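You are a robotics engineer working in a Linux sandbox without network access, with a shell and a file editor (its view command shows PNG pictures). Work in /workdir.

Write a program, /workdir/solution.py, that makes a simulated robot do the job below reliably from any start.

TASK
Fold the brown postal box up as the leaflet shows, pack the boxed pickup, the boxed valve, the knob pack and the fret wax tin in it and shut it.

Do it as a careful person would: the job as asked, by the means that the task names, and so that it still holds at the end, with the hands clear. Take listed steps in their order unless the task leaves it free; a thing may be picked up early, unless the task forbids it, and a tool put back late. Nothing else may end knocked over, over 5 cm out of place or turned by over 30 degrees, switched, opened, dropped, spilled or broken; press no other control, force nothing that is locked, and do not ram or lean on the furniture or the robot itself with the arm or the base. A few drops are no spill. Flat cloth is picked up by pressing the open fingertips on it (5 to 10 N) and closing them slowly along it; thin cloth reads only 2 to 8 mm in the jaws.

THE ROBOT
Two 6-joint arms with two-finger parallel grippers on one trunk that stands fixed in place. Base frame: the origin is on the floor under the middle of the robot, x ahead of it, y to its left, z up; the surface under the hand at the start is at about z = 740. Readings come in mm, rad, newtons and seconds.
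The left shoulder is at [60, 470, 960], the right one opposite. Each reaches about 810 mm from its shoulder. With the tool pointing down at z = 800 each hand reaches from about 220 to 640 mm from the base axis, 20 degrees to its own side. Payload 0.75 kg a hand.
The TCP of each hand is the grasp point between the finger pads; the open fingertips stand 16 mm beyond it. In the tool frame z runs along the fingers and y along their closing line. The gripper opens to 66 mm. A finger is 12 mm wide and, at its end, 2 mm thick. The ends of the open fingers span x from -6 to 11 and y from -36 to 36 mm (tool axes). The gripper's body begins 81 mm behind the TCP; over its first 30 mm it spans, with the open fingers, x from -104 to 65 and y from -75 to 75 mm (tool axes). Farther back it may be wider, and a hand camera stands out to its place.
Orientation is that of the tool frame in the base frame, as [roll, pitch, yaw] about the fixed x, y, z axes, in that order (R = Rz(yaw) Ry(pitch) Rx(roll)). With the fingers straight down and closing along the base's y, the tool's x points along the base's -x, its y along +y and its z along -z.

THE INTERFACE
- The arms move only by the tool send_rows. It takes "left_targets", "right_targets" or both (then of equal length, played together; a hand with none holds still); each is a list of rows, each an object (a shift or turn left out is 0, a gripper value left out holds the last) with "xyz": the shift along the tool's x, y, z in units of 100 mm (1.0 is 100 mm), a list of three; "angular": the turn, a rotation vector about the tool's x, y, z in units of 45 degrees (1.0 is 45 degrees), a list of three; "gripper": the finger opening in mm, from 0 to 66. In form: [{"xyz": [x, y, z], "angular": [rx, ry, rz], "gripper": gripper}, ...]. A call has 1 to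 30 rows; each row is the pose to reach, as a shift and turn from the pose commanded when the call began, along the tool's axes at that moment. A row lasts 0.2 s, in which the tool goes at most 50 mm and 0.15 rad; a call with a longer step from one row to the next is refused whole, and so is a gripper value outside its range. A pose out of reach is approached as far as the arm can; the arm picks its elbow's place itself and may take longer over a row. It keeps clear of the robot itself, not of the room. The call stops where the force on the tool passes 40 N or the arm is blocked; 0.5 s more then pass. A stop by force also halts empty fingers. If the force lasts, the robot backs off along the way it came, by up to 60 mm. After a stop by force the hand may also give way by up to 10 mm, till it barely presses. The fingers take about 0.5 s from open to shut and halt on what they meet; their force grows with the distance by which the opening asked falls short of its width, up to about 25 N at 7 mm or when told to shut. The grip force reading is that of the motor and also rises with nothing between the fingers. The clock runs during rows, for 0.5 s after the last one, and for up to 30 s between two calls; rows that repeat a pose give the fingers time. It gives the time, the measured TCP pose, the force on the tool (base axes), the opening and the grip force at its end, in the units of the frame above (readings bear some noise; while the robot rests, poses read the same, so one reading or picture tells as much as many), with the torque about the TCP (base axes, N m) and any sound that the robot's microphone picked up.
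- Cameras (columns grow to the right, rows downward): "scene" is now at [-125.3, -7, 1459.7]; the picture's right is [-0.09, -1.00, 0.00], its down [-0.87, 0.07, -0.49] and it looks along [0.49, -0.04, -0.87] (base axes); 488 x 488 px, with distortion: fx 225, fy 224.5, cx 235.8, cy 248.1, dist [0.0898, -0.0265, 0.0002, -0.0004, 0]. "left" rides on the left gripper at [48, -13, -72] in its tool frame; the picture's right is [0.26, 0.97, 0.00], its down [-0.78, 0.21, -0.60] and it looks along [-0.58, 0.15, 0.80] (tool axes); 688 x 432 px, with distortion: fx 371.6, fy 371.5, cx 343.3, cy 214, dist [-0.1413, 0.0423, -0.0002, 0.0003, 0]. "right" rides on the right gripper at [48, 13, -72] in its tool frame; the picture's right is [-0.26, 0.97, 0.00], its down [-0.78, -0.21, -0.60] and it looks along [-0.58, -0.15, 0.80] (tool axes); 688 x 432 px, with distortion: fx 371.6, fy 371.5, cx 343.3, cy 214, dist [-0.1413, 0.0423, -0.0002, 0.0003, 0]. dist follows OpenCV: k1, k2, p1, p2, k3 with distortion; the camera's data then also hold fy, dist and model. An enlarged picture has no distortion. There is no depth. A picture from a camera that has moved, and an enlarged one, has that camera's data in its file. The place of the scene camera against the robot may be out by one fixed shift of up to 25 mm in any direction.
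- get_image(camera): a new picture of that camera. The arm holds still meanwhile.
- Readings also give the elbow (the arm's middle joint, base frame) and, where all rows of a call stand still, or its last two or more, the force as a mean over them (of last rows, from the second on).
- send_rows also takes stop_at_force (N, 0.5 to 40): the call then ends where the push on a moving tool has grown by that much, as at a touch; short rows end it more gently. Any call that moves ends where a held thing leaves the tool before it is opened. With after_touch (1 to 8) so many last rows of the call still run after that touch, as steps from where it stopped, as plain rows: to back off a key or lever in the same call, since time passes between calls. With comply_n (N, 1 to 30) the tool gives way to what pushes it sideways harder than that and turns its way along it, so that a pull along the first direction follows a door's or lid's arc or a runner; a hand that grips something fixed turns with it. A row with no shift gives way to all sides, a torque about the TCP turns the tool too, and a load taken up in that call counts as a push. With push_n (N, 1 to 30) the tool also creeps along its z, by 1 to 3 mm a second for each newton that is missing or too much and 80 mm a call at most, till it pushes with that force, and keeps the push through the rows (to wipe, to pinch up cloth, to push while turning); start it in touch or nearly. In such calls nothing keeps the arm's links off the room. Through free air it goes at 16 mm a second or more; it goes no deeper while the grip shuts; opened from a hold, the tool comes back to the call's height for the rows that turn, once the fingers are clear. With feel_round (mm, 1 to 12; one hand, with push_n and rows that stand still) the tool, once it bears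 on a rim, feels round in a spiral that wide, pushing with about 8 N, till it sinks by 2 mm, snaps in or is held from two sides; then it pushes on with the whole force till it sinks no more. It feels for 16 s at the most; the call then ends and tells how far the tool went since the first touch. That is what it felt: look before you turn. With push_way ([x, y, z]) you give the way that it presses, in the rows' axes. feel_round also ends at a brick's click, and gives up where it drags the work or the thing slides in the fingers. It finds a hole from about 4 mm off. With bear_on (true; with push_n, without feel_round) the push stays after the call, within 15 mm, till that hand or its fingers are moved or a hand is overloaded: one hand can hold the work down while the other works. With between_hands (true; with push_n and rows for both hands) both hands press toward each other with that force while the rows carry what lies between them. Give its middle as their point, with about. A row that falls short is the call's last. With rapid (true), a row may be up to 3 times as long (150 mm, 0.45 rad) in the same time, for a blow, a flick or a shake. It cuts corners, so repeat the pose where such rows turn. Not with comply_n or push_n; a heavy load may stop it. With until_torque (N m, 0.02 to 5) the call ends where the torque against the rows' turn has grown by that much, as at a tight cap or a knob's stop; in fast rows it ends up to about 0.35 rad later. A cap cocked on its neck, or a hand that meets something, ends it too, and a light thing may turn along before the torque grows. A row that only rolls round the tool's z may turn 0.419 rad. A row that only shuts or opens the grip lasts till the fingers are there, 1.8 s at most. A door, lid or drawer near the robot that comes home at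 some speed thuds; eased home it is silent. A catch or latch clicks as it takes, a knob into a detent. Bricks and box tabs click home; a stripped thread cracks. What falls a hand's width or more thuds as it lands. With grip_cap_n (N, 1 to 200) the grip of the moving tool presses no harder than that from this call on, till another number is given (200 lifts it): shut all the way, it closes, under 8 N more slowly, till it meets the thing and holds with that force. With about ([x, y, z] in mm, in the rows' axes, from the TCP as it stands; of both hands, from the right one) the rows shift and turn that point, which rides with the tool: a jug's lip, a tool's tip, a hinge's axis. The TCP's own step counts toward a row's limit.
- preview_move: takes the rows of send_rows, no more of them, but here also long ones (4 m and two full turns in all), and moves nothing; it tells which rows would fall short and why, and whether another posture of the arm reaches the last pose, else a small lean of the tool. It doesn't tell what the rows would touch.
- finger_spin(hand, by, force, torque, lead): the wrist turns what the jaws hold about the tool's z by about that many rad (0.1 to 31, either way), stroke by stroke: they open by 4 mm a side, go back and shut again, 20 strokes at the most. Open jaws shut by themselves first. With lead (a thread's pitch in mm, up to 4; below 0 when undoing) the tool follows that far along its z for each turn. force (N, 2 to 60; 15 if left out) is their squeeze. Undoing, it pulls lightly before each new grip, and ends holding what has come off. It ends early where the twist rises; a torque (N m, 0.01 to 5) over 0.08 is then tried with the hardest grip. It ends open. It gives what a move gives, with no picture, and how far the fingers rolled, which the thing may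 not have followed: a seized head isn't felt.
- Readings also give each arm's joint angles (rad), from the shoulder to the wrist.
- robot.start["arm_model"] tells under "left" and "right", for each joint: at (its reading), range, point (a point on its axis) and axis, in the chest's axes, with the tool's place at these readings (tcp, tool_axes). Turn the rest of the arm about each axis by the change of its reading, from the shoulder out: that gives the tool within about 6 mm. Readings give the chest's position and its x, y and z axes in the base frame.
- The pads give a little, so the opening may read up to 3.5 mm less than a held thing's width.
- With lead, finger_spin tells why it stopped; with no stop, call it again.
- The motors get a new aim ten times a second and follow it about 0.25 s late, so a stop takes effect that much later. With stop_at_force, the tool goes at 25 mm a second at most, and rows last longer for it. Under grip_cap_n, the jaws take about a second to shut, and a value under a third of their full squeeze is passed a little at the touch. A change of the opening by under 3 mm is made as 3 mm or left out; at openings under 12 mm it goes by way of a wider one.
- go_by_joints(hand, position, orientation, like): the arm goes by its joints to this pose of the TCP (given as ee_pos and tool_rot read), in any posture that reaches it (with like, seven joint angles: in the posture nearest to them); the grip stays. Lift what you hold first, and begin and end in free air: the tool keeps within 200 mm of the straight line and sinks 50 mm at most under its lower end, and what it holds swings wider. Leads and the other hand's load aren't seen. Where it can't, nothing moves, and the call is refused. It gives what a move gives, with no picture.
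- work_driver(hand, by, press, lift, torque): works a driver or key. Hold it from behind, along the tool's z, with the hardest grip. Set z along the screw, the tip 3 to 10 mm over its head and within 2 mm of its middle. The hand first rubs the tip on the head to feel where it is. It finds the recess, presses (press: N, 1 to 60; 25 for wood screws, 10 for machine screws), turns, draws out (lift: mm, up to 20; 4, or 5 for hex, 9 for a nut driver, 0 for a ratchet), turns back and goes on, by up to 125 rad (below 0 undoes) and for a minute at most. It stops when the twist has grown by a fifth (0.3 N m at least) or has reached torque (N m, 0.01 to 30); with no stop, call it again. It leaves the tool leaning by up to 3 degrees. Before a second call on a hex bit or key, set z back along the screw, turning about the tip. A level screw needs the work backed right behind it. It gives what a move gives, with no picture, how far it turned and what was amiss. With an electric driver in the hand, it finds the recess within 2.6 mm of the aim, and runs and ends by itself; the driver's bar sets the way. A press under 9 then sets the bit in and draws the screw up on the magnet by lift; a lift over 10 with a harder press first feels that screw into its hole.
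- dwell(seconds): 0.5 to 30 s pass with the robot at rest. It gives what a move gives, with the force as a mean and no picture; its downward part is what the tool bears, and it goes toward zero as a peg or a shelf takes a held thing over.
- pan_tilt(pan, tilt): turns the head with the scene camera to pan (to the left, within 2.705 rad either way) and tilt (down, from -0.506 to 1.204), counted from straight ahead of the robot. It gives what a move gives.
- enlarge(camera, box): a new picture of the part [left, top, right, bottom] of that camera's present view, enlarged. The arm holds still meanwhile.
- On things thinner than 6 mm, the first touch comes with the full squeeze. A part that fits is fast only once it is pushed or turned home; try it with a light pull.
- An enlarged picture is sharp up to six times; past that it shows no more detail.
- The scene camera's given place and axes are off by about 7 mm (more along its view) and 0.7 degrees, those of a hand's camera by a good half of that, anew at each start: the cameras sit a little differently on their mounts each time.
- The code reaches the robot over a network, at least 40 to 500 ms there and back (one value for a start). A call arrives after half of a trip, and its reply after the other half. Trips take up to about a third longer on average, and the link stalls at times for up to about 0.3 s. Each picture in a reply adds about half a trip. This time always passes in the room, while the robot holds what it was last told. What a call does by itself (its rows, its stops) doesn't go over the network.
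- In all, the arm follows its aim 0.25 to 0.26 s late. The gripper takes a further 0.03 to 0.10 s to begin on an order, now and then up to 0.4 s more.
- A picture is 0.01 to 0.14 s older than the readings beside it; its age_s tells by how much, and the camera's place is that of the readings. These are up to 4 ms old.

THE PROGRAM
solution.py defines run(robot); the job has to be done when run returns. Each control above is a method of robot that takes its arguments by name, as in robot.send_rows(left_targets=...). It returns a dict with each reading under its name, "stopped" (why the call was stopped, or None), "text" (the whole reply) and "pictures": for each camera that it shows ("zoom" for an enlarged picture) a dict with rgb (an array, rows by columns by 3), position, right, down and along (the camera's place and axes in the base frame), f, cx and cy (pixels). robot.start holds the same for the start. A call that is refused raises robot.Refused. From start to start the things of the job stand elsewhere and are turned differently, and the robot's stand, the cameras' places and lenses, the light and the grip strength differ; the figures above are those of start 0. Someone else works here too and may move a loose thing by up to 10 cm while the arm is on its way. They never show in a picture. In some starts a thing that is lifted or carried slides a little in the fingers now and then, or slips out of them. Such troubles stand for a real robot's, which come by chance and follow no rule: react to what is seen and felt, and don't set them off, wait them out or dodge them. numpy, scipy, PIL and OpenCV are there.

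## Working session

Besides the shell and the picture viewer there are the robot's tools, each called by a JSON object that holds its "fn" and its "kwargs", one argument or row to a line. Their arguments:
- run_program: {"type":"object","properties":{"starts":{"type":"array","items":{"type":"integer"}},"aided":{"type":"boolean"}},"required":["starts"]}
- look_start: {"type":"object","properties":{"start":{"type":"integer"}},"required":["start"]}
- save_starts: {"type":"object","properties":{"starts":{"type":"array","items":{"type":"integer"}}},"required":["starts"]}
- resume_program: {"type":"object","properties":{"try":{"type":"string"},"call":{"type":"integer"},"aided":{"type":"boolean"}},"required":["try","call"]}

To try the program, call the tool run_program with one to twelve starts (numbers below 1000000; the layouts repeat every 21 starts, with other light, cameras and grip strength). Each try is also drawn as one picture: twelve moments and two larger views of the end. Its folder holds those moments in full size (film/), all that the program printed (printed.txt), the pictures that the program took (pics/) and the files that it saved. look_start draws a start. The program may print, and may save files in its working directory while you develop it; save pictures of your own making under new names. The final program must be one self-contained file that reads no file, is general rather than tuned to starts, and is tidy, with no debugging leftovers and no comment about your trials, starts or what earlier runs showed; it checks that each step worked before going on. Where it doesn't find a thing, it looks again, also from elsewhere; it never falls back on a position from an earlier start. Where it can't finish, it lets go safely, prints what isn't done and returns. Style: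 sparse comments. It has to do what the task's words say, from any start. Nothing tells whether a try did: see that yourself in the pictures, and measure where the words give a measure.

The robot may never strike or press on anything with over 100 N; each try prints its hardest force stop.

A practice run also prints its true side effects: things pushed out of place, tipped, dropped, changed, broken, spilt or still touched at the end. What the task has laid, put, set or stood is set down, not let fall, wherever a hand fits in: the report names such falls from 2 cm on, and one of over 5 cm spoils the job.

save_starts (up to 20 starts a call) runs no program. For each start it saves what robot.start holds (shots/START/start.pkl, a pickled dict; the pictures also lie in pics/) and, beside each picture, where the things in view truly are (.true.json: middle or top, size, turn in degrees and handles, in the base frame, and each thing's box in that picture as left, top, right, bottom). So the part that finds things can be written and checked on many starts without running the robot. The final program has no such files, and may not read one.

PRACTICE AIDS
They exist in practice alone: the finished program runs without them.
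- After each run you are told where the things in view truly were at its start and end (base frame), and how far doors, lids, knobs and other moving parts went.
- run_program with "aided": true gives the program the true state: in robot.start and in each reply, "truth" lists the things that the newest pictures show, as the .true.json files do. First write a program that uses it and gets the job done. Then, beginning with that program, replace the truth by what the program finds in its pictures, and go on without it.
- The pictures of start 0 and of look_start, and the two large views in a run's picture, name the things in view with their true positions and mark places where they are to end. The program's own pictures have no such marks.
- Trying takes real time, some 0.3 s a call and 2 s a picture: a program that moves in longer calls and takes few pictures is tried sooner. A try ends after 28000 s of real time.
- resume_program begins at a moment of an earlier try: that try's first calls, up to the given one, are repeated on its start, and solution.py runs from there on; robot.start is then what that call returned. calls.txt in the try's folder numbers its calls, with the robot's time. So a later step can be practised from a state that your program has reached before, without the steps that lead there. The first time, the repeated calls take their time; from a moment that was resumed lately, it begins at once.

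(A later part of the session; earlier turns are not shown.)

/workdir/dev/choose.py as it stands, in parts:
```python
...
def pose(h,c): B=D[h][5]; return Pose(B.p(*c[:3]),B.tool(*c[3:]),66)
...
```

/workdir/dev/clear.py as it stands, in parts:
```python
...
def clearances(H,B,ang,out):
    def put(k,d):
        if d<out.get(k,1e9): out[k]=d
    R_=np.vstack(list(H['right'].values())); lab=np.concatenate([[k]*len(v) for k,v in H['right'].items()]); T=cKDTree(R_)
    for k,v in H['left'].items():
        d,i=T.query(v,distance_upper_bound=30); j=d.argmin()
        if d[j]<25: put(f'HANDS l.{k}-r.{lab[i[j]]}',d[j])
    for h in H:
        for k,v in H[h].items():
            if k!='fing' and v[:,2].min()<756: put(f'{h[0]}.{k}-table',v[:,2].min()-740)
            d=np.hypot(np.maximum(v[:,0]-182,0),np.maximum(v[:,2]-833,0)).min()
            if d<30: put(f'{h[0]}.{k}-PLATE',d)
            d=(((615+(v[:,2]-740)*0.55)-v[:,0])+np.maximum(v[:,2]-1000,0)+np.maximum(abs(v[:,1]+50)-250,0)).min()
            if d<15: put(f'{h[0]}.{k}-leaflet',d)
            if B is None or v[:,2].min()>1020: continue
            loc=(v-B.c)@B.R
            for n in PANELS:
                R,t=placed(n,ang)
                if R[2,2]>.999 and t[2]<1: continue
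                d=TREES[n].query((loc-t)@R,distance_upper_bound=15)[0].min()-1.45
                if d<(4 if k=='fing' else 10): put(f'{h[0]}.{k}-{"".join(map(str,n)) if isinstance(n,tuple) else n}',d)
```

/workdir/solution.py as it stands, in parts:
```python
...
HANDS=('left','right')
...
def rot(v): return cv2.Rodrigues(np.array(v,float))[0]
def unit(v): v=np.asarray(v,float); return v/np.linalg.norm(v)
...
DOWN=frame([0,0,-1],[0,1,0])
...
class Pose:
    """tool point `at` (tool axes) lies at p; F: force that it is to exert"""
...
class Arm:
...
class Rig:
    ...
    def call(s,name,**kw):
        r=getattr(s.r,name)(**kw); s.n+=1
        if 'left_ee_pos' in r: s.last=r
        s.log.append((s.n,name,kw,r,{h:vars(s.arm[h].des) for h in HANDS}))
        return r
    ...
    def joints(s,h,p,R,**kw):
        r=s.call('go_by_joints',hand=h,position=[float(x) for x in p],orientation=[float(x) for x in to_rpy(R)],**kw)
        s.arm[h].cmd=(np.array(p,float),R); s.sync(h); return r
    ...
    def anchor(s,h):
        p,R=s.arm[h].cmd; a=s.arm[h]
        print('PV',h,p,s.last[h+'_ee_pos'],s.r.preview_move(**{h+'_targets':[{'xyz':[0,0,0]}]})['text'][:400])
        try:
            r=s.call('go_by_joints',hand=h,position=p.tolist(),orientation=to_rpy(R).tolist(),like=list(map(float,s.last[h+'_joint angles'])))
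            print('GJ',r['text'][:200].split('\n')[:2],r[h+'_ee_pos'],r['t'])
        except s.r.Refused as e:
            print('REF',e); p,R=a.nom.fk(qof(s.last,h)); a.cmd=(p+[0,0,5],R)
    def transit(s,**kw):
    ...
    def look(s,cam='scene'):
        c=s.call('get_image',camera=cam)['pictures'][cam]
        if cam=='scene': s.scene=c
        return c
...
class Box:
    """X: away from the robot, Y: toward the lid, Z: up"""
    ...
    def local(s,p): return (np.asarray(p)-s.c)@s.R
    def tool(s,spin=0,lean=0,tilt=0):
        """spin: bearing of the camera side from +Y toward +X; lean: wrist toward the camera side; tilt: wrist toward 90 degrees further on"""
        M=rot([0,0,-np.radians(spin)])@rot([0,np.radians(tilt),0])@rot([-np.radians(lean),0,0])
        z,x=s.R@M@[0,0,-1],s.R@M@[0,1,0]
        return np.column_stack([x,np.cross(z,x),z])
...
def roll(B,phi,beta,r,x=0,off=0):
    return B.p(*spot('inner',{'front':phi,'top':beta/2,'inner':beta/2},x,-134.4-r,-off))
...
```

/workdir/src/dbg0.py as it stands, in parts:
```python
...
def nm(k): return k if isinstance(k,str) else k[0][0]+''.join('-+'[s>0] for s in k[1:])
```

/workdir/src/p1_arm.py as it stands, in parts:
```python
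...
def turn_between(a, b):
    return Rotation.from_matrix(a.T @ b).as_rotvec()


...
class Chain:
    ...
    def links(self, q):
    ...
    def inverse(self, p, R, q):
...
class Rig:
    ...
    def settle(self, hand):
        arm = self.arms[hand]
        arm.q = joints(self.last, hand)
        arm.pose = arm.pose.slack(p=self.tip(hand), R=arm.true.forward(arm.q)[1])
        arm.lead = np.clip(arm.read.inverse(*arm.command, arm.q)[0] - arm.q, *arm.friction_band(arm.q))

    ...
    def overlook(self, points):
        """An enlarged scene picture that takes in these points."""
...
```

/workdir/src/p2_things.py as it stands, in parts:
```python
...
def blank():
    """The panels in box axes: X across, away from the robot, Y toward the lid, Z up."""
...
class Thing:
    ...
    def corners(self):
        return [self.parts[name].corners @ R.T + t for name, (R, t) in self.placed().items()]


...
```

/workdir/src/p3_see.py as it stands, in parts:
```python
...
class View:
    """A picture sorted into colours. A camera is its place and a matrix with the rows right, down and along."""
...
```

```bash
cd /workdir/dev; df -h /workdir | tail -1; du -sh ../runs; cat > collect.py <<'E'
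import pickle
CALIBRATION_POSES = [
    (-40, 60, 260, -90, -15, 15), (-130, 100, 220, -105, -10, 60), (-40, -90, 220, -120, -20, 40), (-90, 120, 100, -120, 10, -30),
    (0, -80, 130, 0, 30, 0), (-100, 250, 100, 0, 0, -20), (30, 270, 100, 45, -10, 10), (-40, 240, 130, 0, 20, 60),
    (30, 320, 80, -30, 50, 20), (-30, 320, 100, -90, -10, 50)]
def away(hand): return Pose((330, 430 if hand == 'left' else -430, 980), DOWN, 66)
def run(robot):
    rig=Rig(robot); out=dict(start={k:v for k,v in robot.start.items() if k!='pictures'},views=[])
    rig.call('pan_tilt',pan=0,tilt=0.9)
    for h in HANDS: rig.anchor(h,away(h).p,DOWN); rig.settle(h)
    r=rig.call('get_image',camera='scene'); rig.scene=View(r['pictures']['scene']); out['scene']=r['pictures']['scene']; out['truth']=r.get('truth')
    out['wide']=rig.overlook(np.array([(x,y,TABLE) for x in (240,740) for y in (-590,540)])).picture
    out['mid']=rig.overlook(np.array([(x,y,TABLE) for x in (240,620) for y in (-340,340)])).picture
    for h,yaw in (('left',0),('right',np.pi)):
        F=Box('',blank(),(),(420,0),yaw)
        for c in CALIBRATION_POSES:
            rig.transit({h:Pose(F.p(*c[:3]),F.tool(*c[3:]),66)},hold=1); v=rig.look(h); out['views'].append((h,v.q,v.picture))
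        rig.transit({h:away(h)})
    out['truth2']=rig.call('get_image',camera='scene').get('truth')
    print(robot.preview_move(left_targets=[{'xyz':[0,0,0]}])['text'][:500]); print(rig.last['t'])
    pickle.dump(out,open('cal.pkl','wb'))
E
cat > fake2.py <<'E'
"""kinematic dry run of solution.py with clearance checks"""
import sys,pickle,json,os
exec(open('/workdir/solution.py').read()); exec(open('/workdir/src/dbg0.py').read()); exec(open('/workdir/dev/clear2.py').read())
np.set_printoptions(precision=1,suppress=True,linewidth=190)
STATE=dict(box=None,items={}); TRACE={}
_aim=Arm.aim
def _a(s,w):
    r=_aim(s,w); TRACE.setdefault(s.hand,[]).append((s.q.copy(),w.grip)); return r
Arm.aim=_a
_mv=Rig.move
def _m(s,*a,**kw):
    for h in HANDS: TRACE[h]=[(s.arms[h].q.copy(),s.pose(h).grip)]
    _mv(s,*a,**kw); out={}; n=max(len(TRACE[h]) for h in HANDS)
    for i in range(n-1,0,-2): clearances({h:handpts(s.arms[h],*TRACE[h][min(i,len(TRACE[h])-1)]) for h in HANDS},STATE['box'],STATE['items'],out)
    msg=[f'{k}:{v:.0f}' for k,v in out.items()]
    for h in HANDS:
        Q=np.array([t[0] for t in TRACE[h]])
        if len(Q)>1:
            if Q[:,1].max()>1.15 or Q[:,2].min()<0.5: msg.append(f'{h[0]}.REACH {Q[:,1].max():.2f},{Q[:,2].min():.2f}')
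            if abs(Q[:,4]).min()<0.15: msg.append(f'{h[0]}.SING {abs(Q[:,4]).min():.2f}')
            if abs(Q[:,5]).max()>2.85: msg.append(f'{h[0]}.ROLL {abs(Q[:,5]).max():.2f}')
            if abs(np.diff(Q,axis=0)).max()>0.25: msg.append(f'{h[0]}.JUMP {abs(np.diff(Q,axis=0)).max():.2f}')
            s.last[h+'_joint angles']=s.robot.cur[h+'_joint angles']=np.insert(Q[-1],2,0)
    f=sys._getframe(1); names=[]
    while f and len(names)<3 and f.f_code.co_name not in('<module>','attempt'): names.append(f'{f.f_code.co_name}:{f.f_lineno}'); f=f.f_back
    if msg: print('  ',' < '.join(names),'|',' '.join(msg))
Rig.move=_m
class Fake:
    class Refused(Exception): pass
    def __init__(s,n):
        s.start=pickle.load(open(f'/workdir/shots/{n}/start.pkl','rb')); s.start['truth']=json.load(open(f'/workdir/shots/{n}/pics/000_scene.true.json'))['things']
        s.cur=dict(s.start,text='t: 0'); s.arms={h:Arm(h,s.start) for h in HANDS}; s.rows=0; s.calls=0
    def send_rows(s,**kw):
        s.calls+=1; s.rows+=max(len(kw.get(h+'_targets',[])) for h in HANDS)
        for h in HANDS:
            p0,R0=np.zeros(3),np.eye(3)
            for r in kw.get(h+'_targets',[]):
                p,R=np.array(r['xyz'])*100,rot(np.array(r['angular'])*np.pi/4)
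                if np.linalg.norm(p-p0)>50 or np.linalg.norm(turn_between(R0,R))>0.15: print('  ROW TOO LONG')
                p0,R0=p,R
        return dict(s.cur)
    def go_by_joints(s,hand,position,orientation,like=None):
        q,e=s.arms[hand].read.inverse(np.array(position),Rotation.from_euler('xyz',orientation).as_matrix(),joints(s.cur,hand)); s.cur[hand+'_joint angles']=np.insert(q,2,0); return dict(s.cur)
    def __getattr__(s,n):
        def f(**kw):
            r=dict(s.cur); r['pictures']=dict(r['pictures'],zoom=r['pictures']['scene']); return r
        return f
if os.path.exists('/workdir/dev/stubs.py') and 'Job' in globals(): exec(open('/workdir/dev/stubs.py').read())
os.chdir('/tmp'); FAKE=Fake(int(sys.argv[1])); run(FAKE); print('calls',FAKE.calls,'rows',FAKE.rows)
E
cat > clear2.py <<'E'
from scipy.spatial import cKDTree
def boxpts(x,y,z,s=7):
    g=[np.linspace(a,b,max(2,int(abs(b-a)/s)+2)) for a,b in (x,y,z)]; P=np.stack(np.meshgrid(*g,indexing='ij'),-1)
    m=np.ones(P.shape[:3],bool); m[1:-1,1:-1,1:-1]=False; return P[m]
BODY_={'rail':boxpts((-28,28),(-77,77),(-125,-81)),'d405':np.vstack([boxpts((-111,-60),(-22,22),(-150,-94)),boxpts((-62,-20),(-16,16),(-160,-120))]),
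      'body':boxpts((-32,32),(-42,42),(-225,-120)),'cam':np.vstack([boxpts((42,66),(-24,24),(-95,-68)),boxpts((25,45),(-15,15),(-105,-88))])}
import functools
@functools.lru_cache(None)
def fingerpts(g):
    P=[]
    for d in np.arange(0,98,3.):
        w=min(6+.3*d,29); a,b=.096*min(d,60),min(2+.46*d,25)
        for x in np.linspace(2-w,2+w,int(w/2)+2):
            for y in (a,b): P+=[(x,g/2+y,16-d),(x,-g/2-y,16-d)]
        for y in np.linspace(a,b,4)[1:-1]:
            for x in (2-w,2+w): P+=[(x,g/2+y,16-d),(x,-g/2-y,16-d)]
    return np.array(P)
def panelpts(part):
    poly=np.array(part.outline,np.float32); lo,hi=poly.min(0),poly.max(0)
    P=[(x,y) for x in np.arange(lo[0],hi[0],2.5) for y in np.arange(lo[1],hi[1],2.5) if cv2.pointPolygonTest(poly,(float(x),float(y)),False)>0]
    for a,b in zip(poly,np.roll(poly,1,0)): P+=list(np.linspace(a,b,int(np.linalg.norm(a-b)/1.5)+2))
    return np.c_[np.array(P),np.full(len(P),1.45)]
TREES={n:cKDTree(panelpts(p)) for n,p in blank().items()}
def handpts(arm,q,g):
    p,R,pts,_=arm.true.links(q); D={k:v@R.T+p for k,v in BODY_.items()}; D['fing']=fingerpts(round(g))@R.T+p
    a=unit(pts[4]-pts[2]); u=unit(np.cross(a,[0,0,1])); v=np.cross(a,u); f=np.arange(0,6.28,.4)[:,None]
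    D['fore']=(pts[2]+(pts[4]-pts[2])*np.linspace(0.2,1.08,24)[:,None,None]+32*(u*np.cos(f)+v*np.sin(f))).reshape(-1,3)
    return D
def clearances(H,B,items,out):
    def put(k,d):
        if d<out.get(k,1e9): out[k]=d
    R_=np.vstack(list(H['right'].values()))
    if R_[:,1].max()+30>min(v[:,1].min() for v in H['left'].values()):
        lab=np.concatenate([[k]*len(v) for k,v in H['right'].items()]); T=cKDTree(R_)
        for k,v in H['left'].items():
            d,i=T.query(v,distance_upper_bound=30); j=d.argmin()
            if d[j]<20: put(f'HANDS l.{k}-r.{lab[i[j]]}',d[j])
    placed=B.placed() if B else {}
    for h in H:
        for k,v in H[h].items():
            low=v[:,2].min()
            if low<(756 if B else 785) and (k!='fing' or not B): put(f'{h[0]}.{k}-table',low-740)
            d=np.hypot(np.maximum(v[:,0]-182,0),np.maximum(v[:,2]-833,0)).min()
            if d<25: put(f'{h[0]}.{k}-PLATE',d)
            d=(((615+(v[:,2]-740)*0.55)-v[:,0])+np.maximum(v[:,2]-1000,0)+np.maximum(abs(v[:,1]+50)-250,0)).min()
            if d<15: put(f'{h[0]}.{k}-leaflet',d)
            if low>1020: continue
            for n,(R,t) in placed.items():
                if R[2,2]>.999 and t[2]<741: continue
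                loc=(v-t)@R; loc=loc[abs(loc[:,2])<15]
                if not len(loc): continue
                d=TREES[n].query(loc,distance_upper_bound=15)[0].min()-1.45
                if d<(3 if k=='fing' else 8): put(f'{h[0]}.{k}-{nm(n)}',d)
            if low<790:
                for n,it in items.items():
                    d=np.linalg.norm(np.maximum(abs(it.local(v))-it.parts['body'].corners.max(0),0),axis=1).min()
                    if d<(2 if k=='fing' else 8): put(f'{h[0]}.{k}-{n.split()[-1].upper()}',d)
E
cat ../src/p[123]*.py collect.py > ../solution.py; time python3 fake2.py 0
```

```text
/dev/vda        252G  2.4G   79G   3% /
667M	../runs
t: 0
0.0
calls 24 rows 436
real	0m3.637s
user	0m3.555s
sys	0m0.153s
```

{"fn": "run_program", "kwargs": {
  "starts": [3,6,7,12,13,26],
  "aided": true
}}

```text
start 3: the program ran to its end; ended at 118 s after 52 calls; force stops 0; side effects: none; picture: runs/039_start3/film.png
truly, at the start (base frame, mm): brown postal box middle [465.0, -158.0, 741.0], turned 27.0 degrees; boxed pickup middle [532.0, -537.0, 752.0], turned -63.0 degrees; brown postal box inside top [464.0, -156.0, 743.0], turned 27.0 degrees; boxed valve middle [689.0, -369.0, 753.0], turned -19.0 degrees; knob pack middle [398.0, 324.0, 751.0], turned 23.0 degrees; fret wax tin middle [514.0, 255.0, 750.0], turned 178.0 degrees; brown postal box lid middle [369.0, 30.0, 741.0], turned to 0.0 degrees (shut 90.0, open 0.0); brown postal box lid flap middle [325.0, 118.0, 741.0], turned to 0.0 degrees (shut 90.0, open 0.0); brown postal box left front ear middle [404.0, -310.0, 741.0], turned to -0.0 degrees (shut 90.0, open 0.0); brown postal box left side middle [355.0, -214.0, 741.0], turned to 0.0 degrees (shut 90.0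, open 0.0); brown postal box left lid wing middle [268.0, -18.0, 741.0], turned to 0.0 degrees (shut 90.0, open 0.0); brown postal box right lid wing middle [468.0, 84.0, 741.0], turned to 0.0 degrees (shut 90.0, open 0.0); brown postal box front wall middle [514.0, -254.0, 741.0], turned to -0.0 degrees (shut 90.0, open 0.0); brown postal box back wall middle [416.0, -61.0, 741.0], turned to -0.0 degrees (shut 90.0, open 0.0); brown postal box wall top middle [528.0, -281.0, 741.0], turned to -0.0 degrees (shut 90.0, open 0.0); brown postal box inner wall middle [541.0, -307.0, 741.0], turned to -0.0 degrees (shut 90.0, open 0.0)
truly, at the end (base frame, mm): brown postal box middle [465.0, -158.0, 741.0], turned 27.0 degrees; boxed pickup middle [532.0, -537.0, 752.0], turned -63.0 degrees; brown postal box inside top [464.0, -156.0, 743.0], turned 27.0 degrees; boxed valve middle [689.0, -369.0, 753.0], turned -19.0 degrees; knob pack middle [398.0, 324.0, 751.0], turned 23.0 degrees; fret wax tin middle [514.0, 255.0, 750.0], turned 178.0 degrees; brown postal box left front ear middle [404.0, -310.0, 741.0], turned to -0.0 degrees (shut 90.0, open 0.0); brown postal box left side middle [355.0, -214.0, 741.0], turned to 0.0 degrees (shut 90.0, open 0.0); brown postal box inner wall middle [541.0, -307.0, 741.0], turned to -0.0 degrees (shut 90.0, open 0.0); brown postal box wall top middle [528.0, -281.0, 741.0], turned to -0.0 degrees (shut 90.0, open 0.0); brown postal box front wall middle [514.0, -254.0, 741.0], turned to -0.0 degrees (shut 90.0, open 0.0); brown postal box lid flap middle [325.0, 118.0, 741.0], turned to 0.0 degrees (shut 90.0, open 0.0); brown postal box left back ear middle [307.0, -118.0, 741.0], turned to 0.0 degrees (shut 90.0, open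 0.0); brown postal box right lid wing middle [468.0, 84.0, 741.0], turned to 0.0 degrees (shut 90.0, open 0.0); brown postal box right front ear middle [623.0, -198.0, 741.0], turned to -0.0 degrees (shut 90.0, open 0.0); brown postal box back wall middle [416.0, -61.0, 741.0], turned to -0.0 degrees (shut 90.0, open 0.0)
truly, parts that move: brown postal box lid turns from 90 (shut) to 0 (open) degrees: 0 at the start, 0 to 0 on the way, 0 at the end; brown postal box lid flap turns from 90 (shut) to 0 (open) degrees: 0 at the start, 0 to 0 on the way, 0 at the end; brown postal box left front ear turns from 90 (shut) to 0 (open) degrees: -0 at the start, -0 to -0 on the way, -0 at the end; brown postal box left side turns from 90 (shut) to 0 (open) degrees: 0 at the start, 0 to 0 on the way, 0 at the end; brown postal box left lid wing turns from 90 (shut) to 0 (open) degrees: 0 at the start, 0 to 0 on the way, 0 at the end; brown postal box right lid wing turns from 90 (shut) to 0 (open) degrees: 0 at the start, 0 to 0 on the way, 0 at the end; brown postal box front wall turns from 90 (shut) to 0 (open) degrees: -0 at the start, -0 to -0 on the way, -0 at the end; brown postal box back wall turns from 90 (shut) to 0 (open) degrees: -0 at the start, -0 to -0 on the way, -0 at the end
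every row is in reach
117.0

start 6: the program ran to its end; ended at 113 s after 52 calls; force stops 0; side effects: none; picture: runs/039_start6/film.png
truly, at the start (base frame, mm): brown postal box middle [435.0, 65.0, 741.0], turned 156.0 degrees; boxed pickup middle [389.0, -360.0, 752.0], turned -29.0 degrees; brown postal box inside top [434.0, 64.0, 743.0], turned 156.0 degrees; boxed valve middle [619.0, -367.0, 753.0], turned -23.0 degrees; knob pack middle [534.0, 439.0, 751.0], turned -97.0 degrees; fret wax tin middle [316.0, 314.0, 750.0], turned 108.0 degrees; brown postal box right side middle [322.0, 114.0, 741.0], turned to 0.0 degrees (shut 90.0, open 0.0); brown postal box right front ear middle [365.0, 213.0, 741.0], turned to -0.0 degrees (shut 90.0, open 0.0); brown postal box lid middle [350.0, -129.0, 741.0], turned to 0.0 degrees (shut 90.0, open 0.0); brown postal box right back ear middle [279.0, 16.0, 741.0], turned to 0.0 degrees (shut 90.0, open 0.0); brown postal box front wall middle [478.0, 164.0, 741.0], turned to -0.0 degrees (shut 90.0, open 0.0); brown postal box lid flap middle [311.0, -219.0, 741.0], turned to 0.0 degrees (shut 90.0, open 0.0); brown postal box right lid wing middle [246.0, -87.0, 741.0], turned to 0.0 degrees (shut 90.0, open 0.0); brown postal box back wall middle [391.0, -34.0, 741.0], turned to -0.0 degrees (shut 90.0, open 0.0); brown postal box wall top middle [490.0, 192.0, 741.0], turned to -0.0 degrees (shut 90.0, open 0.0); brown postal box left lid wing middle [452.0, -177.0, 741.0], turned to 0.0 degrees (shut 90.0, open 0.0)
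truly, at the end (base frame, mm): brown postal box middle [435.0, 65.0, 741.0], turned 156.0 degrees; boxed pickup middle [389.0, -360.0, 752.0], turned -29.0 degrees; brown postal box inside top [434.0, 64.0, 743.0], turned 156.0 degrees; boxed valve middle [619.0, -367.0, 753.0], turned -23.0 degrees; knob pack middle [534.0, 439.0, 751.0], turned -97.0 degrees; fret wax tin middle [316.0, 314.0, 750.0], turned 108.0 degrees; brown postal box lid flap middle [311.0, -219.0, 741.0], turned to 0.0 degrees (shut 90.0, open 0.0); brown postal box right front ear middle [365.0, 213.0, 741.0], turned to -0.0 degrees (shut 90.0, open 0.0); brown postal box inner wall middle [501.0, 219.0, 741.0], turned to -0.0 degrees (shut 90.0, open 0.0); brown postal box left lid wing middle [452.0, -177.0, 741.0], turned to 0.0 degrees (shut 90.0, open 0.0); brown postal box wall top middle [490.0, 192.0, 741.0], turned to -0.0 degrees (shut 90.0, open 0.0); brown postal box lid middle [350.0, -129.0, 741.0], turned to 0.0 degrees (shut 90.0, open 0.0); brown postal box front wall middle [478.0, 164.0, 741.0], turned to -0.0 degrees (shut 90.0, open 0.0); brown postal box right side middle [322.0, 114.0, 741.0], turned to 0.0 degrees (shut 90.0, open 0.0); brown postal box right lid wing middle [246.0, -87.0, 741.0], turned to 0.0 degrees (shut 90.0, open 0.0)
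truly, parts that move: brown postal box right side turns from 90 (shut) to 0 (open) degrees: 0 at the start, 0 to 0 on the way, 0 at the end; brown postal box right front ear turns from 90 (shut) to 0 (open) degrees: -0 at the start, -0 to -0 on the way, -0 at the end; brown postal box lid turns from 90 (shut) to 0 (open) degrees: 0 at the start, 0 to 0 on the way, 0 at the end; brown postal box right back ear turns from 90 (shut) to 0 (open) degrees: 0 at the start, 0 to 0 on the way, 0 at the end; brown postal box front wall turns from 90 (shut) to 0 (open) degrees: -0 at the start, -0 to -0 on the way, -0 at the end; brown postal box lid flap turns from 90 (shut) to 0 (open) degrees: 0 at the start, 0 to 0 on the way, 0 at the end; brown postal box right lid wing turns from 90 (shut) to 0 (open) degrees: 0 at the start, 0 to 0 on the way, 0 at the end; brown postal box back wall turns from 90 (shut) to 0 (open) degrees: -0 at the start, -0 to -0 on the way, -0 at the end
every row is in reach
112.9

start 7: the program ran to its end; ended at 120 s after 52 calls; force stops 0; side effects: none; picture: runs/039_start7/film.png
truly, at the start (base frame, mm): brown postal box middle [336.0, -80.0, 741.0], turned -27.0 degrees; boxed pickup middle [390.0, -394.0, 752.0], turned -38.0 degrees; brown postal box inside top [336.0, -78.0, 743.0], turned -27.0 degrees; boxed valve middle [507.0, -339.0, 753.0], turned 124.0 degrees; knob pack middle [354.0, 298.0, 751.0], turned -29.0 degrees; fret wax tin middle [540.0, 320.0, 750.0], turned 53.0 degrees; brown postal box right front ear middle [395.0, -232.0, 741.0], turned to -0.0 degrees (shut 90.0, open 0.0); brown postal box front wall middle [286.0, -176.0, 741.0], turned to -0.0 degrees (shut 90.0, open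 0.0); brown postal box wall top middle [272.0, -202.0, 741.0], turned to -0.0 degrees (shut 90.0, open 0.0); brown postal box inner wall middle [258.0, -228.0, 741.0], turned to -0.0 degrees (shut 90.0, open 0.0); brown postal box right side middle [445.0, -136.0, 741.0], turned to 0.0 degrees (shut 90.0, open 0.0); brown postal box left back ear middle [276.0, 73.0, 741.0], turned to 0.0 degrees (shut 90.0, open 0.0); brown postal box right back ear middle [494.0, -41.0, 741.0], turned to 0.0 degrees (shut 90.0, open 0.0); brown postal box left side middle [226.0, -23.0, 741.0], turned to 0.0 degrees (shut 90.0, open 0.0); brown postal box back wall middle [385.0, 17.0, 741.0], turned to -0.0 degrees (shut 90.0, open 0.0); brown postal box left lid wing middle [334.0, 163.0, 741.0], turned to 0.0 degrees (shut 90.0, open 0.0)
truly, at the end (base frame, mm): brown postal box middle [336.0, -80.0, 741.0], turned -27.0 degrees; boxed pickup middle [390.0, -394.0, 752.0], turned -38.0 degrees; brown postal box inside top [336.0, -78.0, 743.0], turned -27.0 degrees; boxed valve middle [507.0, -339.0, 753.0], turned 124.0 degrees; knob pack middle [354.0, 298.0, 751.0], turned -29.0 degrees; fret wax tin middle [540.0, 320.0, 750.0], turned 53.0 degrees; brown postal box right front ear middle [395.0, -232.0, 741.0], turned to -0.0 degrees (shut 90.0, open 0.0); brown postal box inner wall middle [258.0, -228.0, 741.0], turned to -0.0 degrees (shut 90.0, open 0.0); brown postal box wall top middle [272.0, -202.0, 741.0], turned to -0.0 degrees (shut 90.0, open 0.0); brown postal box front wall middle [286.0, -176.0, 741.0], turned to -0.0 degrees (shut 90.0, open 0.0); brown postal box left lid wing middle [334.0, 163.0, 741.0], turned to 0.0 degrees (shut 90.0, open 0.0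); brown postal box lid flap middle [478.0, 195.0, 741.0], turned to 0.0 degrees (shut 90.0, open 0.0); brown postal box right side middle [445.0, -136.0, 741.0], turned to 0.0 degrees (shut 90.0, open 0.0); brown postal box lid middle [433.0, 108.0, 741.0], turned to 0.0 degrees (shut 90.0, open 0.0); brown postal box left back ear middle [276.0, 73.0, 741.0], turned to 0.0 degrees (shut 90.0, open 0.0)
truly, parts that move: brown postal box right front ear turns from 90 (shut) to 0 (open) degrees: -0 at the start, -0 to -0 on the way, -0 at the end; brown postal box front wall turns from 90 (shut) to 0 (open) degrees: -0 at the start, -0 to -0 on the way, -0 at the end; brown postal box wall top turns from 90 (shut) to 0 (open) degrees: -0 at the start, -0 to -0 on the way, -0 at the end; brown postal box inner wall turns from 90 (shut) to 0 (open) degrees: -0 at the start, -0 to -0 on the way, -0 at the end; brown postal box right side turns from 90 (shut) to 0 (open) degrees: 0 at the start, 0 to 0 on the way, 0 at the end; brown postal box left back ear turns from 90 (shut) to 0 (open) degrees: 0 at the start, 0 to 0 on the way, 0 at the end; brown postal box right back ear turns from 90 (shut) to 0 (open) degrees: 0 at the start, 0 to 0 on the way, 0 at the end; brown postal box left side turns from 90 (shut) to 0 (open) degrees: 0 at the start, 0 to 0 on the way, 0 at the end
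every row is in reach
119.3

start 12: the program ran to its end; ended at 122 s after 52 calls; force stops 0; side effects: none; picture: runs/039_start12/film.png
truly, at the start (base frame, mm): brown postal box middle [447.0, -55.0, 741.0], turned -2.0 degrees; boxed pickup middle [345.0, -297.0, 752.0], turned 110.0 degrees; brown postal box inside top [447.0, -53.0, 743.0], turned -2.0 degrees; boxed valve middle [567.0, -454.0, 753.0], turned -95.0 degrees; knob pack middle [717.0, 265.0, 751.0], turned -80.0 degrees; fret wax tin middle [537.0, 440.0, 750.0], turned 95.0 degrees; brown postal box left back ear middle [327.0, 56.0, 741.0], turned to 0.0 degrees (shut 90.0, open 0.0); brown postal box left lid wing middle [341.0, 163.0, 741.0], turned to 0.0 degrees (shut 90.0, open 0.0); brown postal box back wall middle [450.0, 53.0, 741.0], turned to -0.0 degrees (shut 90.0, open 0.0); brown postal box lid middle [453.0, 156.0, 741.0], turned to 0.0 degrees (shut 90.0, open 0.0); brown postal box left side middle [324.0, -51.0, 741.0], turned to 0.0 degrees (shut 90.0, open 0.0); brown postal box lid flap middle [456.0, 255.0, 741.0], turned to 0.0 degrees (shut 90.0, open 0.0); brown postal box left front ear middle [320.0, -159.0, 741.0], turned to -0.0 degrees (shut 90.0, open 0.0); brown postal box right lid wing middle [566.0, 156.0, 741.0], turned to 0.0 degrees (shut 90.0, open 0.0); brown postal box right back ear middle [573.0, 49.0, 741.0], turned to 0.0 degrees (shut 90.0, open 0.0); brown postal box wall top middle [442.0, -193.0, 741.0], turned to -0.0 degrees (shut 90.0, open 0.0)
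truly, at the end (base frame, mm): brown postal box middle [447.0, -55.0, 741.0], turned -2.0 degrees; boxed pickup middle [345.0, -297.0, 752.0], turned 110.0 degrees; brown postal box inside top [447.0, -53.0, 743.0], turned -2.0 degrees; boxed valve middle [567.0, -454.0, 753.0], turned -95.0 degrees; knob pack middle [717.0, 265.0, 751.0], turned -80.0 degrees; fret wax tin middle [537.0, 440.0, 750.0], turned 95.0 degrees; brown postal box lid flap middle [456.0, 255.0, 741.0], turned to 0.0 degrees (shut 90.0, open 0.0); brown postal box inner wall middle [441.0, -222.0, 741.0], turned to -0.0 degrees (shut 90.0, open 0.0); brown postal box wall top middle [442.0, -193.0, 741.0], turned to -0.0 degrees (shut 90.0, open 0.0); brown postal box left lid wing middle [341.0, 163.0, 741.0], turned to 0.0 degrees (shut 90.0, open 0.0); brown postal box left front ear middle [320.0, -159.0, 741.0], turned to -0.0 degrees (shut 90.0, open 0.0); brown postal box front wall middle [443.0, -163.0, 741.0], turned to -0.0 degrees (shut 90.0, open 0.0); brown postal box lid middle [453.0, 156.0, 741.0], turned to 0.0 degrees (shut 90.0, open 0.0); brown postal box right front ear middle [566.0, -166.0, 741.0], turned to -0.0 degrees (shut 90.0, open 0.0); brown postal box right lid wing middle [566.0, 156.0, 741.0], turned to 0.0 degrees (shut 90.0, open 0.0); brown postal box left back ear middle [327.0, 56.0, 741.0], turned to 0.0 degrees (shut 90.0, open 0.0)
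truly, parts that move: brown postal box left back ear turns from 90 (shut) to 0 (open) degrees: 0 at the start, 0 to 0 on the way, 0 at the end; brown postal box left lid wing turns from 90 (shut) to 0 (open) degrees: 0 at the start, 0 to 0 on the way, 0 at the end; brown postal box back wall turns from 90 (shut) to 0 (open) degrees: -0 at the start, -0 to -0 on the way, -0 at the end; brown postal box lid turns from 90 (shut) to 0 (open) degrees: 0 at the start, 0 to 0 on the way, 0 at the end; brown postal box left side turns from 90 (shut) to 0 (open) degrees: 0 at the start, 0 to 0 on the way, 0 at the end; brown postal box lid flap turns from 90 (shut) to 0 (open) degrees: 0 at the start, 0 to 0 on the way, 0 at the end; brown postal box left front ear turns from 90 (shut) to 0 (open) degrees: -0 at the start, -0 to -0 on the way, -0 at the end; brown postal box right lid wing turns from 90 (shut) to 0 (open) degrees: 0 at the start, 0 to 0 on the way, 0 at the end
every row is in reach
121.6

start 13: the program ran to its end; ended at 120 s after 52 calls; force stops 0; side effects: none; picture: runs/039_start13/film.png
truly, at the start (base frame, mm): brown postal box middle [395.0, -166.0, 741.0], turned 29.0 degrees; boxed pickup middle [306.0, -493.0, 752.0], turned -126.0 degrees; brown postal box inside top [394.0, -164.0, 743.0], turned 29.0 degrees; boxed valve middle [434.0, -445.0, 753.0], turned 13.0 degrees; knob pack middle [417.0, 361.0, 751.0], turned 60.0 degrees; fret wax tin middle [574.0, 140.0, 750.0], turned -140.0 degrees; brown postal box lid middle [294.0, 20.0, 741.0], turned to 0.0 degrees (shut 90.0, open 0.0); brown postal box right lid wing middle [391.0, 77.0, 741.0], turned to 0.0 degrees (shut 90.0, open 0.0); brown postal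 box back wall middle [343.0, -71.0, 741.0], turned to -0.0 degrees (shut 90.0, open 0.0); brown postal box right back ear middle [451.0, -12.0, 741.0], turned to 0.0 degrees (shut 90.0, open 0.0); brown postal box lid flap middle [246.0, 106.0, 741.0], turned to 0.0 degrees (shut 90.0, open 0.0); brown postal box left lid wing middle [194.0, -32.0, 741.0], turned to 0.0 degrees (shut 90.0, open 0.0); brown postal box left back ear middle [236.0, -131.0, 741.0], turned to 0.0 degrees (shut 90.0, open 0.0); brown postal box right side middle [503.0, -106.0, 741.0], turned to 0.0 degrees (shut 90.0, open 0.0); brown postal box left front ear middle [339.0, -319.0, 741.0], turned to -0.0 degrees (shut 90.0, open 0.0); brown postal box inner wall middle [476.0, -313.0, 741.0], turned to -0.0 degrees (shut 90.0, open 0.0)
truly, at the end (base frame, mm): brown postal box middle [395.0, -166.0, 741.0], turned 29.0 degrees; boxed pickup middle [306.0, -493.0, 752.0], turned -126.0 degrees; brown postal box inside top [394.0, -164.0, 743.0], turned 29.0 degrees; boxed valve middle [434.0, -445.0, 753.0], turned 13.0 degrees; knob pack middle [417.0, 361.0, 751.0], turned 60.0 degrees; fret wax tin middle [574.0, 140.0, 750.0], turned -140.0 degrees; brown postal box left front ear middle [339.0, -319.0, 741.0], turned to -0.0 degrees (shut 90.0, open 0.0); brown postal box inner wall middle [476.0, -313.0, 741.0], turned to -0.0 degrees (shut 90.0, open 0.0); brown postal box wall top middle [462.0, -287.0, 741.0], turned to -0.0 degrees (shut 90.0, open 0.0); brown postal box front wall middle [447.0, -261.0, 741.0], turned to -0.0 degrees (shut 90.0, open 0.0); brown postal box left side middle [287.0, -225.0, 741.0], turned to 0.0 degrees (shut 90.0, open 0.0); brown postal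 box left back ear middle [236.0, -131.0, 741.0], turned to 0.0 degrees (shut 90.0, open 0.0); brown postal box right front ear middle [555.0, -201.0, 741.0], turned to -0.0 degrees (shut 90.0, open 0.0); brown postal box lid flap middle [246.0, 106.0, 741.0], turned to 0.0 degrees (shut 90.0, open 0.0); brown postal box right lid wing middle [391.0, 77.0, 741.0], turned to 0.0 degrees (shut 90.0, open 0.0); brown postal box back wall middle [343.0, -71.0, 741.0], turned to -0.0 degrees (shut 90.0, open 0.0)
truly, parts that move: brown postal box lid turns from 90 (shut) to 0 (open) degrees: 0 at the start, 0 to 0 on the way, 0 at the end; brown postal box right lid wing turns from 90 (shut) to 0 (open) degrees: 0 at the start, 0 to 0 on the way, 0 at the end; brown postal box back wall turns from 90 (shut) to 0 (open) degrees: -0 at the start, -0 to -0 on the way, -0 at the end; brown postal box right back ear turns from 90 (shut) to 0 (open) degrees: 0 at the start, 0 to 0 on the way, 0 at the end; brown postal box lid flap turns from 90 (shut) to 0 (open) degrees: 0 at the start, 0 to 0 on the way, 0 at the end; brown postal box left lid wing turns from 90 (shut) to 0 (open) degrees: 0 at the start, 0 to 0 on the way, 0 at the end; brown postal box left back ear turns from 90 (shut) to 0 (open) degrees: 0 at the start, 0 to 0 on the way, 0 at the end; brown postal box right side turns from 90 (shut) to 0 (open) degrees: 0 at the start, 0 to 0 on the way, 0 at the end
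every row is in reach
119.0

start 26: the program ran to its end; ended at 110 s after 52 calls; force stops 0; side effects: none; picture: runs/039_start26/film.png
truly, at the start (base frame, mm): brown postal box middle [444.0, -43.0, 741.0], turned 29.0 degrees; boxed pickup middle [383.0, -380.0, 752.0], turned -9.0 degrees; brown postal box inside top [443.0, -42.0, 743.0], turned 29.0 degrees; boxed valve middle [557.0, -446.0, 753.0], turned -97.0 degrees; knob pack middle [526.0, 279.0, 751.0], turned -14.0 degrees; fret wax tin middle [525.0, 382.0, 750.0], turned 53.0 degrees; brown postal box lid middle [340.0, 141.0, 741.0], turned to -0.0 degrees (shut 90.0, open 0.0); brown postal box right lid wing middle [437.0, 199.0, 741.0], turned to 0.0 degrees (shut 90.0, open 0.0); brown postal box lid flap middle [292.0, 226.0, 741.0], turned to 0.0 degrees (shut 90.0, open 0.0); brown postal box back wall middle [391.0, 51.0, 741.0], turned to -0.0 degrees (shut 90.0, open 0.0); brown postal box right back ear middle [499.0, 111.0, 741.0], turned to 0.0 degrees (shut 90.0, open 0.0); brown postal box left lid wing middle [241.0, 88.0, 741.0], turned to 0.0 degrees (shut 90.0, open 0.0); brown postal box left front ear middle [390.0, -197.0, 741.0], turned to -0.0 degrees (shut 90.0, open 0.0); brown postal box inner wall middle [527.0, -189.0, 741.0], turned to -0.0 degrees (shut 90.0, open 0.0); brown postal box left back ear middle [284.0, -10.0, 741.0], turned to 0.0 degrees (shut 90.0, open 0.0); brown postal box wall top middle [512.0, -164.0, 741.0], turned to -0.0 degrees (shut 90.0, open 0.0)
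truly, at the end (base frame, mm): brown postal box middle [444.0, -43.0, 741.0], turned 29.0 degrees; boxed pickup middle [383.0, -380.0, 752.0], turned -9.0 degrees; brown postal box inside top [443.0, -42.0, 743.0], turned 29.0 degrees; boxed valve middle [557.0, -446.0, 753.0], turned -97.0 degrees; knob pack middle [526.0, 279.0, 751.0], turned -14.0 degrees; fret wax tin middle [525.0, 382.0, 750.0], turned 53.0 degrees; brown postal box lid flap middle [292.0, 226.0, 741.0], turned to 0.0 degrees (shut 90.0, open 0.0); brown postal box left front ear middle [390.0, -197.0, 741.0], turned to -0.0 degrees (shut 90.0, open 0.0); brown postal box right lid wing middle [437.0, 199.0, 741.0], turned to 0.0 degrees (shut 90.0, open 0.0); brown postal box lid middle [340.0, 141.0, 741.0], turned to -0.0 degrees (shut 90.0, open 0.0); brown postal box inner wall middle [527.0, -189.0, 741.0], turned to -0.0 degrees (shut 90.0, open 0.0); brown postal box wall top middle [512.0, -164.0, 741.0], turned to -0.0 degrees (shut 90.0, open 0.0); brown postal box left side middle [337.0, -104.0, 741.0], turned to 0.0 degrees (shut 90.0, open 0.0); brown postal box front wall middle [498.0, -138.0, 741.0], turned to -0.0 degrees (shut 90.0, open 0.0); brown postal box left lid wing middle [241.0, 88.0, 741.0], turned to 0.0 degrees (shut 90.0, open 0.0); brown postal box right back ear middle [499.0, 111.0, 741.0], turned to 0.0 degrees (shut 90.0, open 0.0)
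truly, parts that move: brown postal box lid turns from 90 (shut) to 0 (open) degrees: -0 at the start, -0 to -0 on the way, -0 at the end; brown postal box right lid wing turns from 90 (shut) to 0 (open) degrees: 0 at the start, 0 to 0 on the way, 0 at the end; brown postal box lid flap turns from 90 (shut) to 0 (open) degrees: 0 at the start, 0 to 0 on the way, 0 at the end; brown postal box back wall turns from 90 (shut) to 0 (open) degrees: -0 at the start, -0 to -0 on the way, -0 at the end; brown postal box right back ear turns from 90 (shut) to 0 (open) degrees: 0 at the start, 0 to 0 on the way, 0 at the end; brown postal box left lid wing turns from 90 (shut) to 0 (open) degrees: 0 at the start, 0 to 0 on the way, 0 at the end; brown postal box left front ear turns from 90 (shut) to 0 (open) degrees: -0 at the start, -0 to -0 on the way, -0 at the end; brown postal box inner wall turns from 90 (shut) to 0 (open) degrees: -0 at the start, -0 to -0 on the way, -0 at the end
every row is in reach
109.9
```

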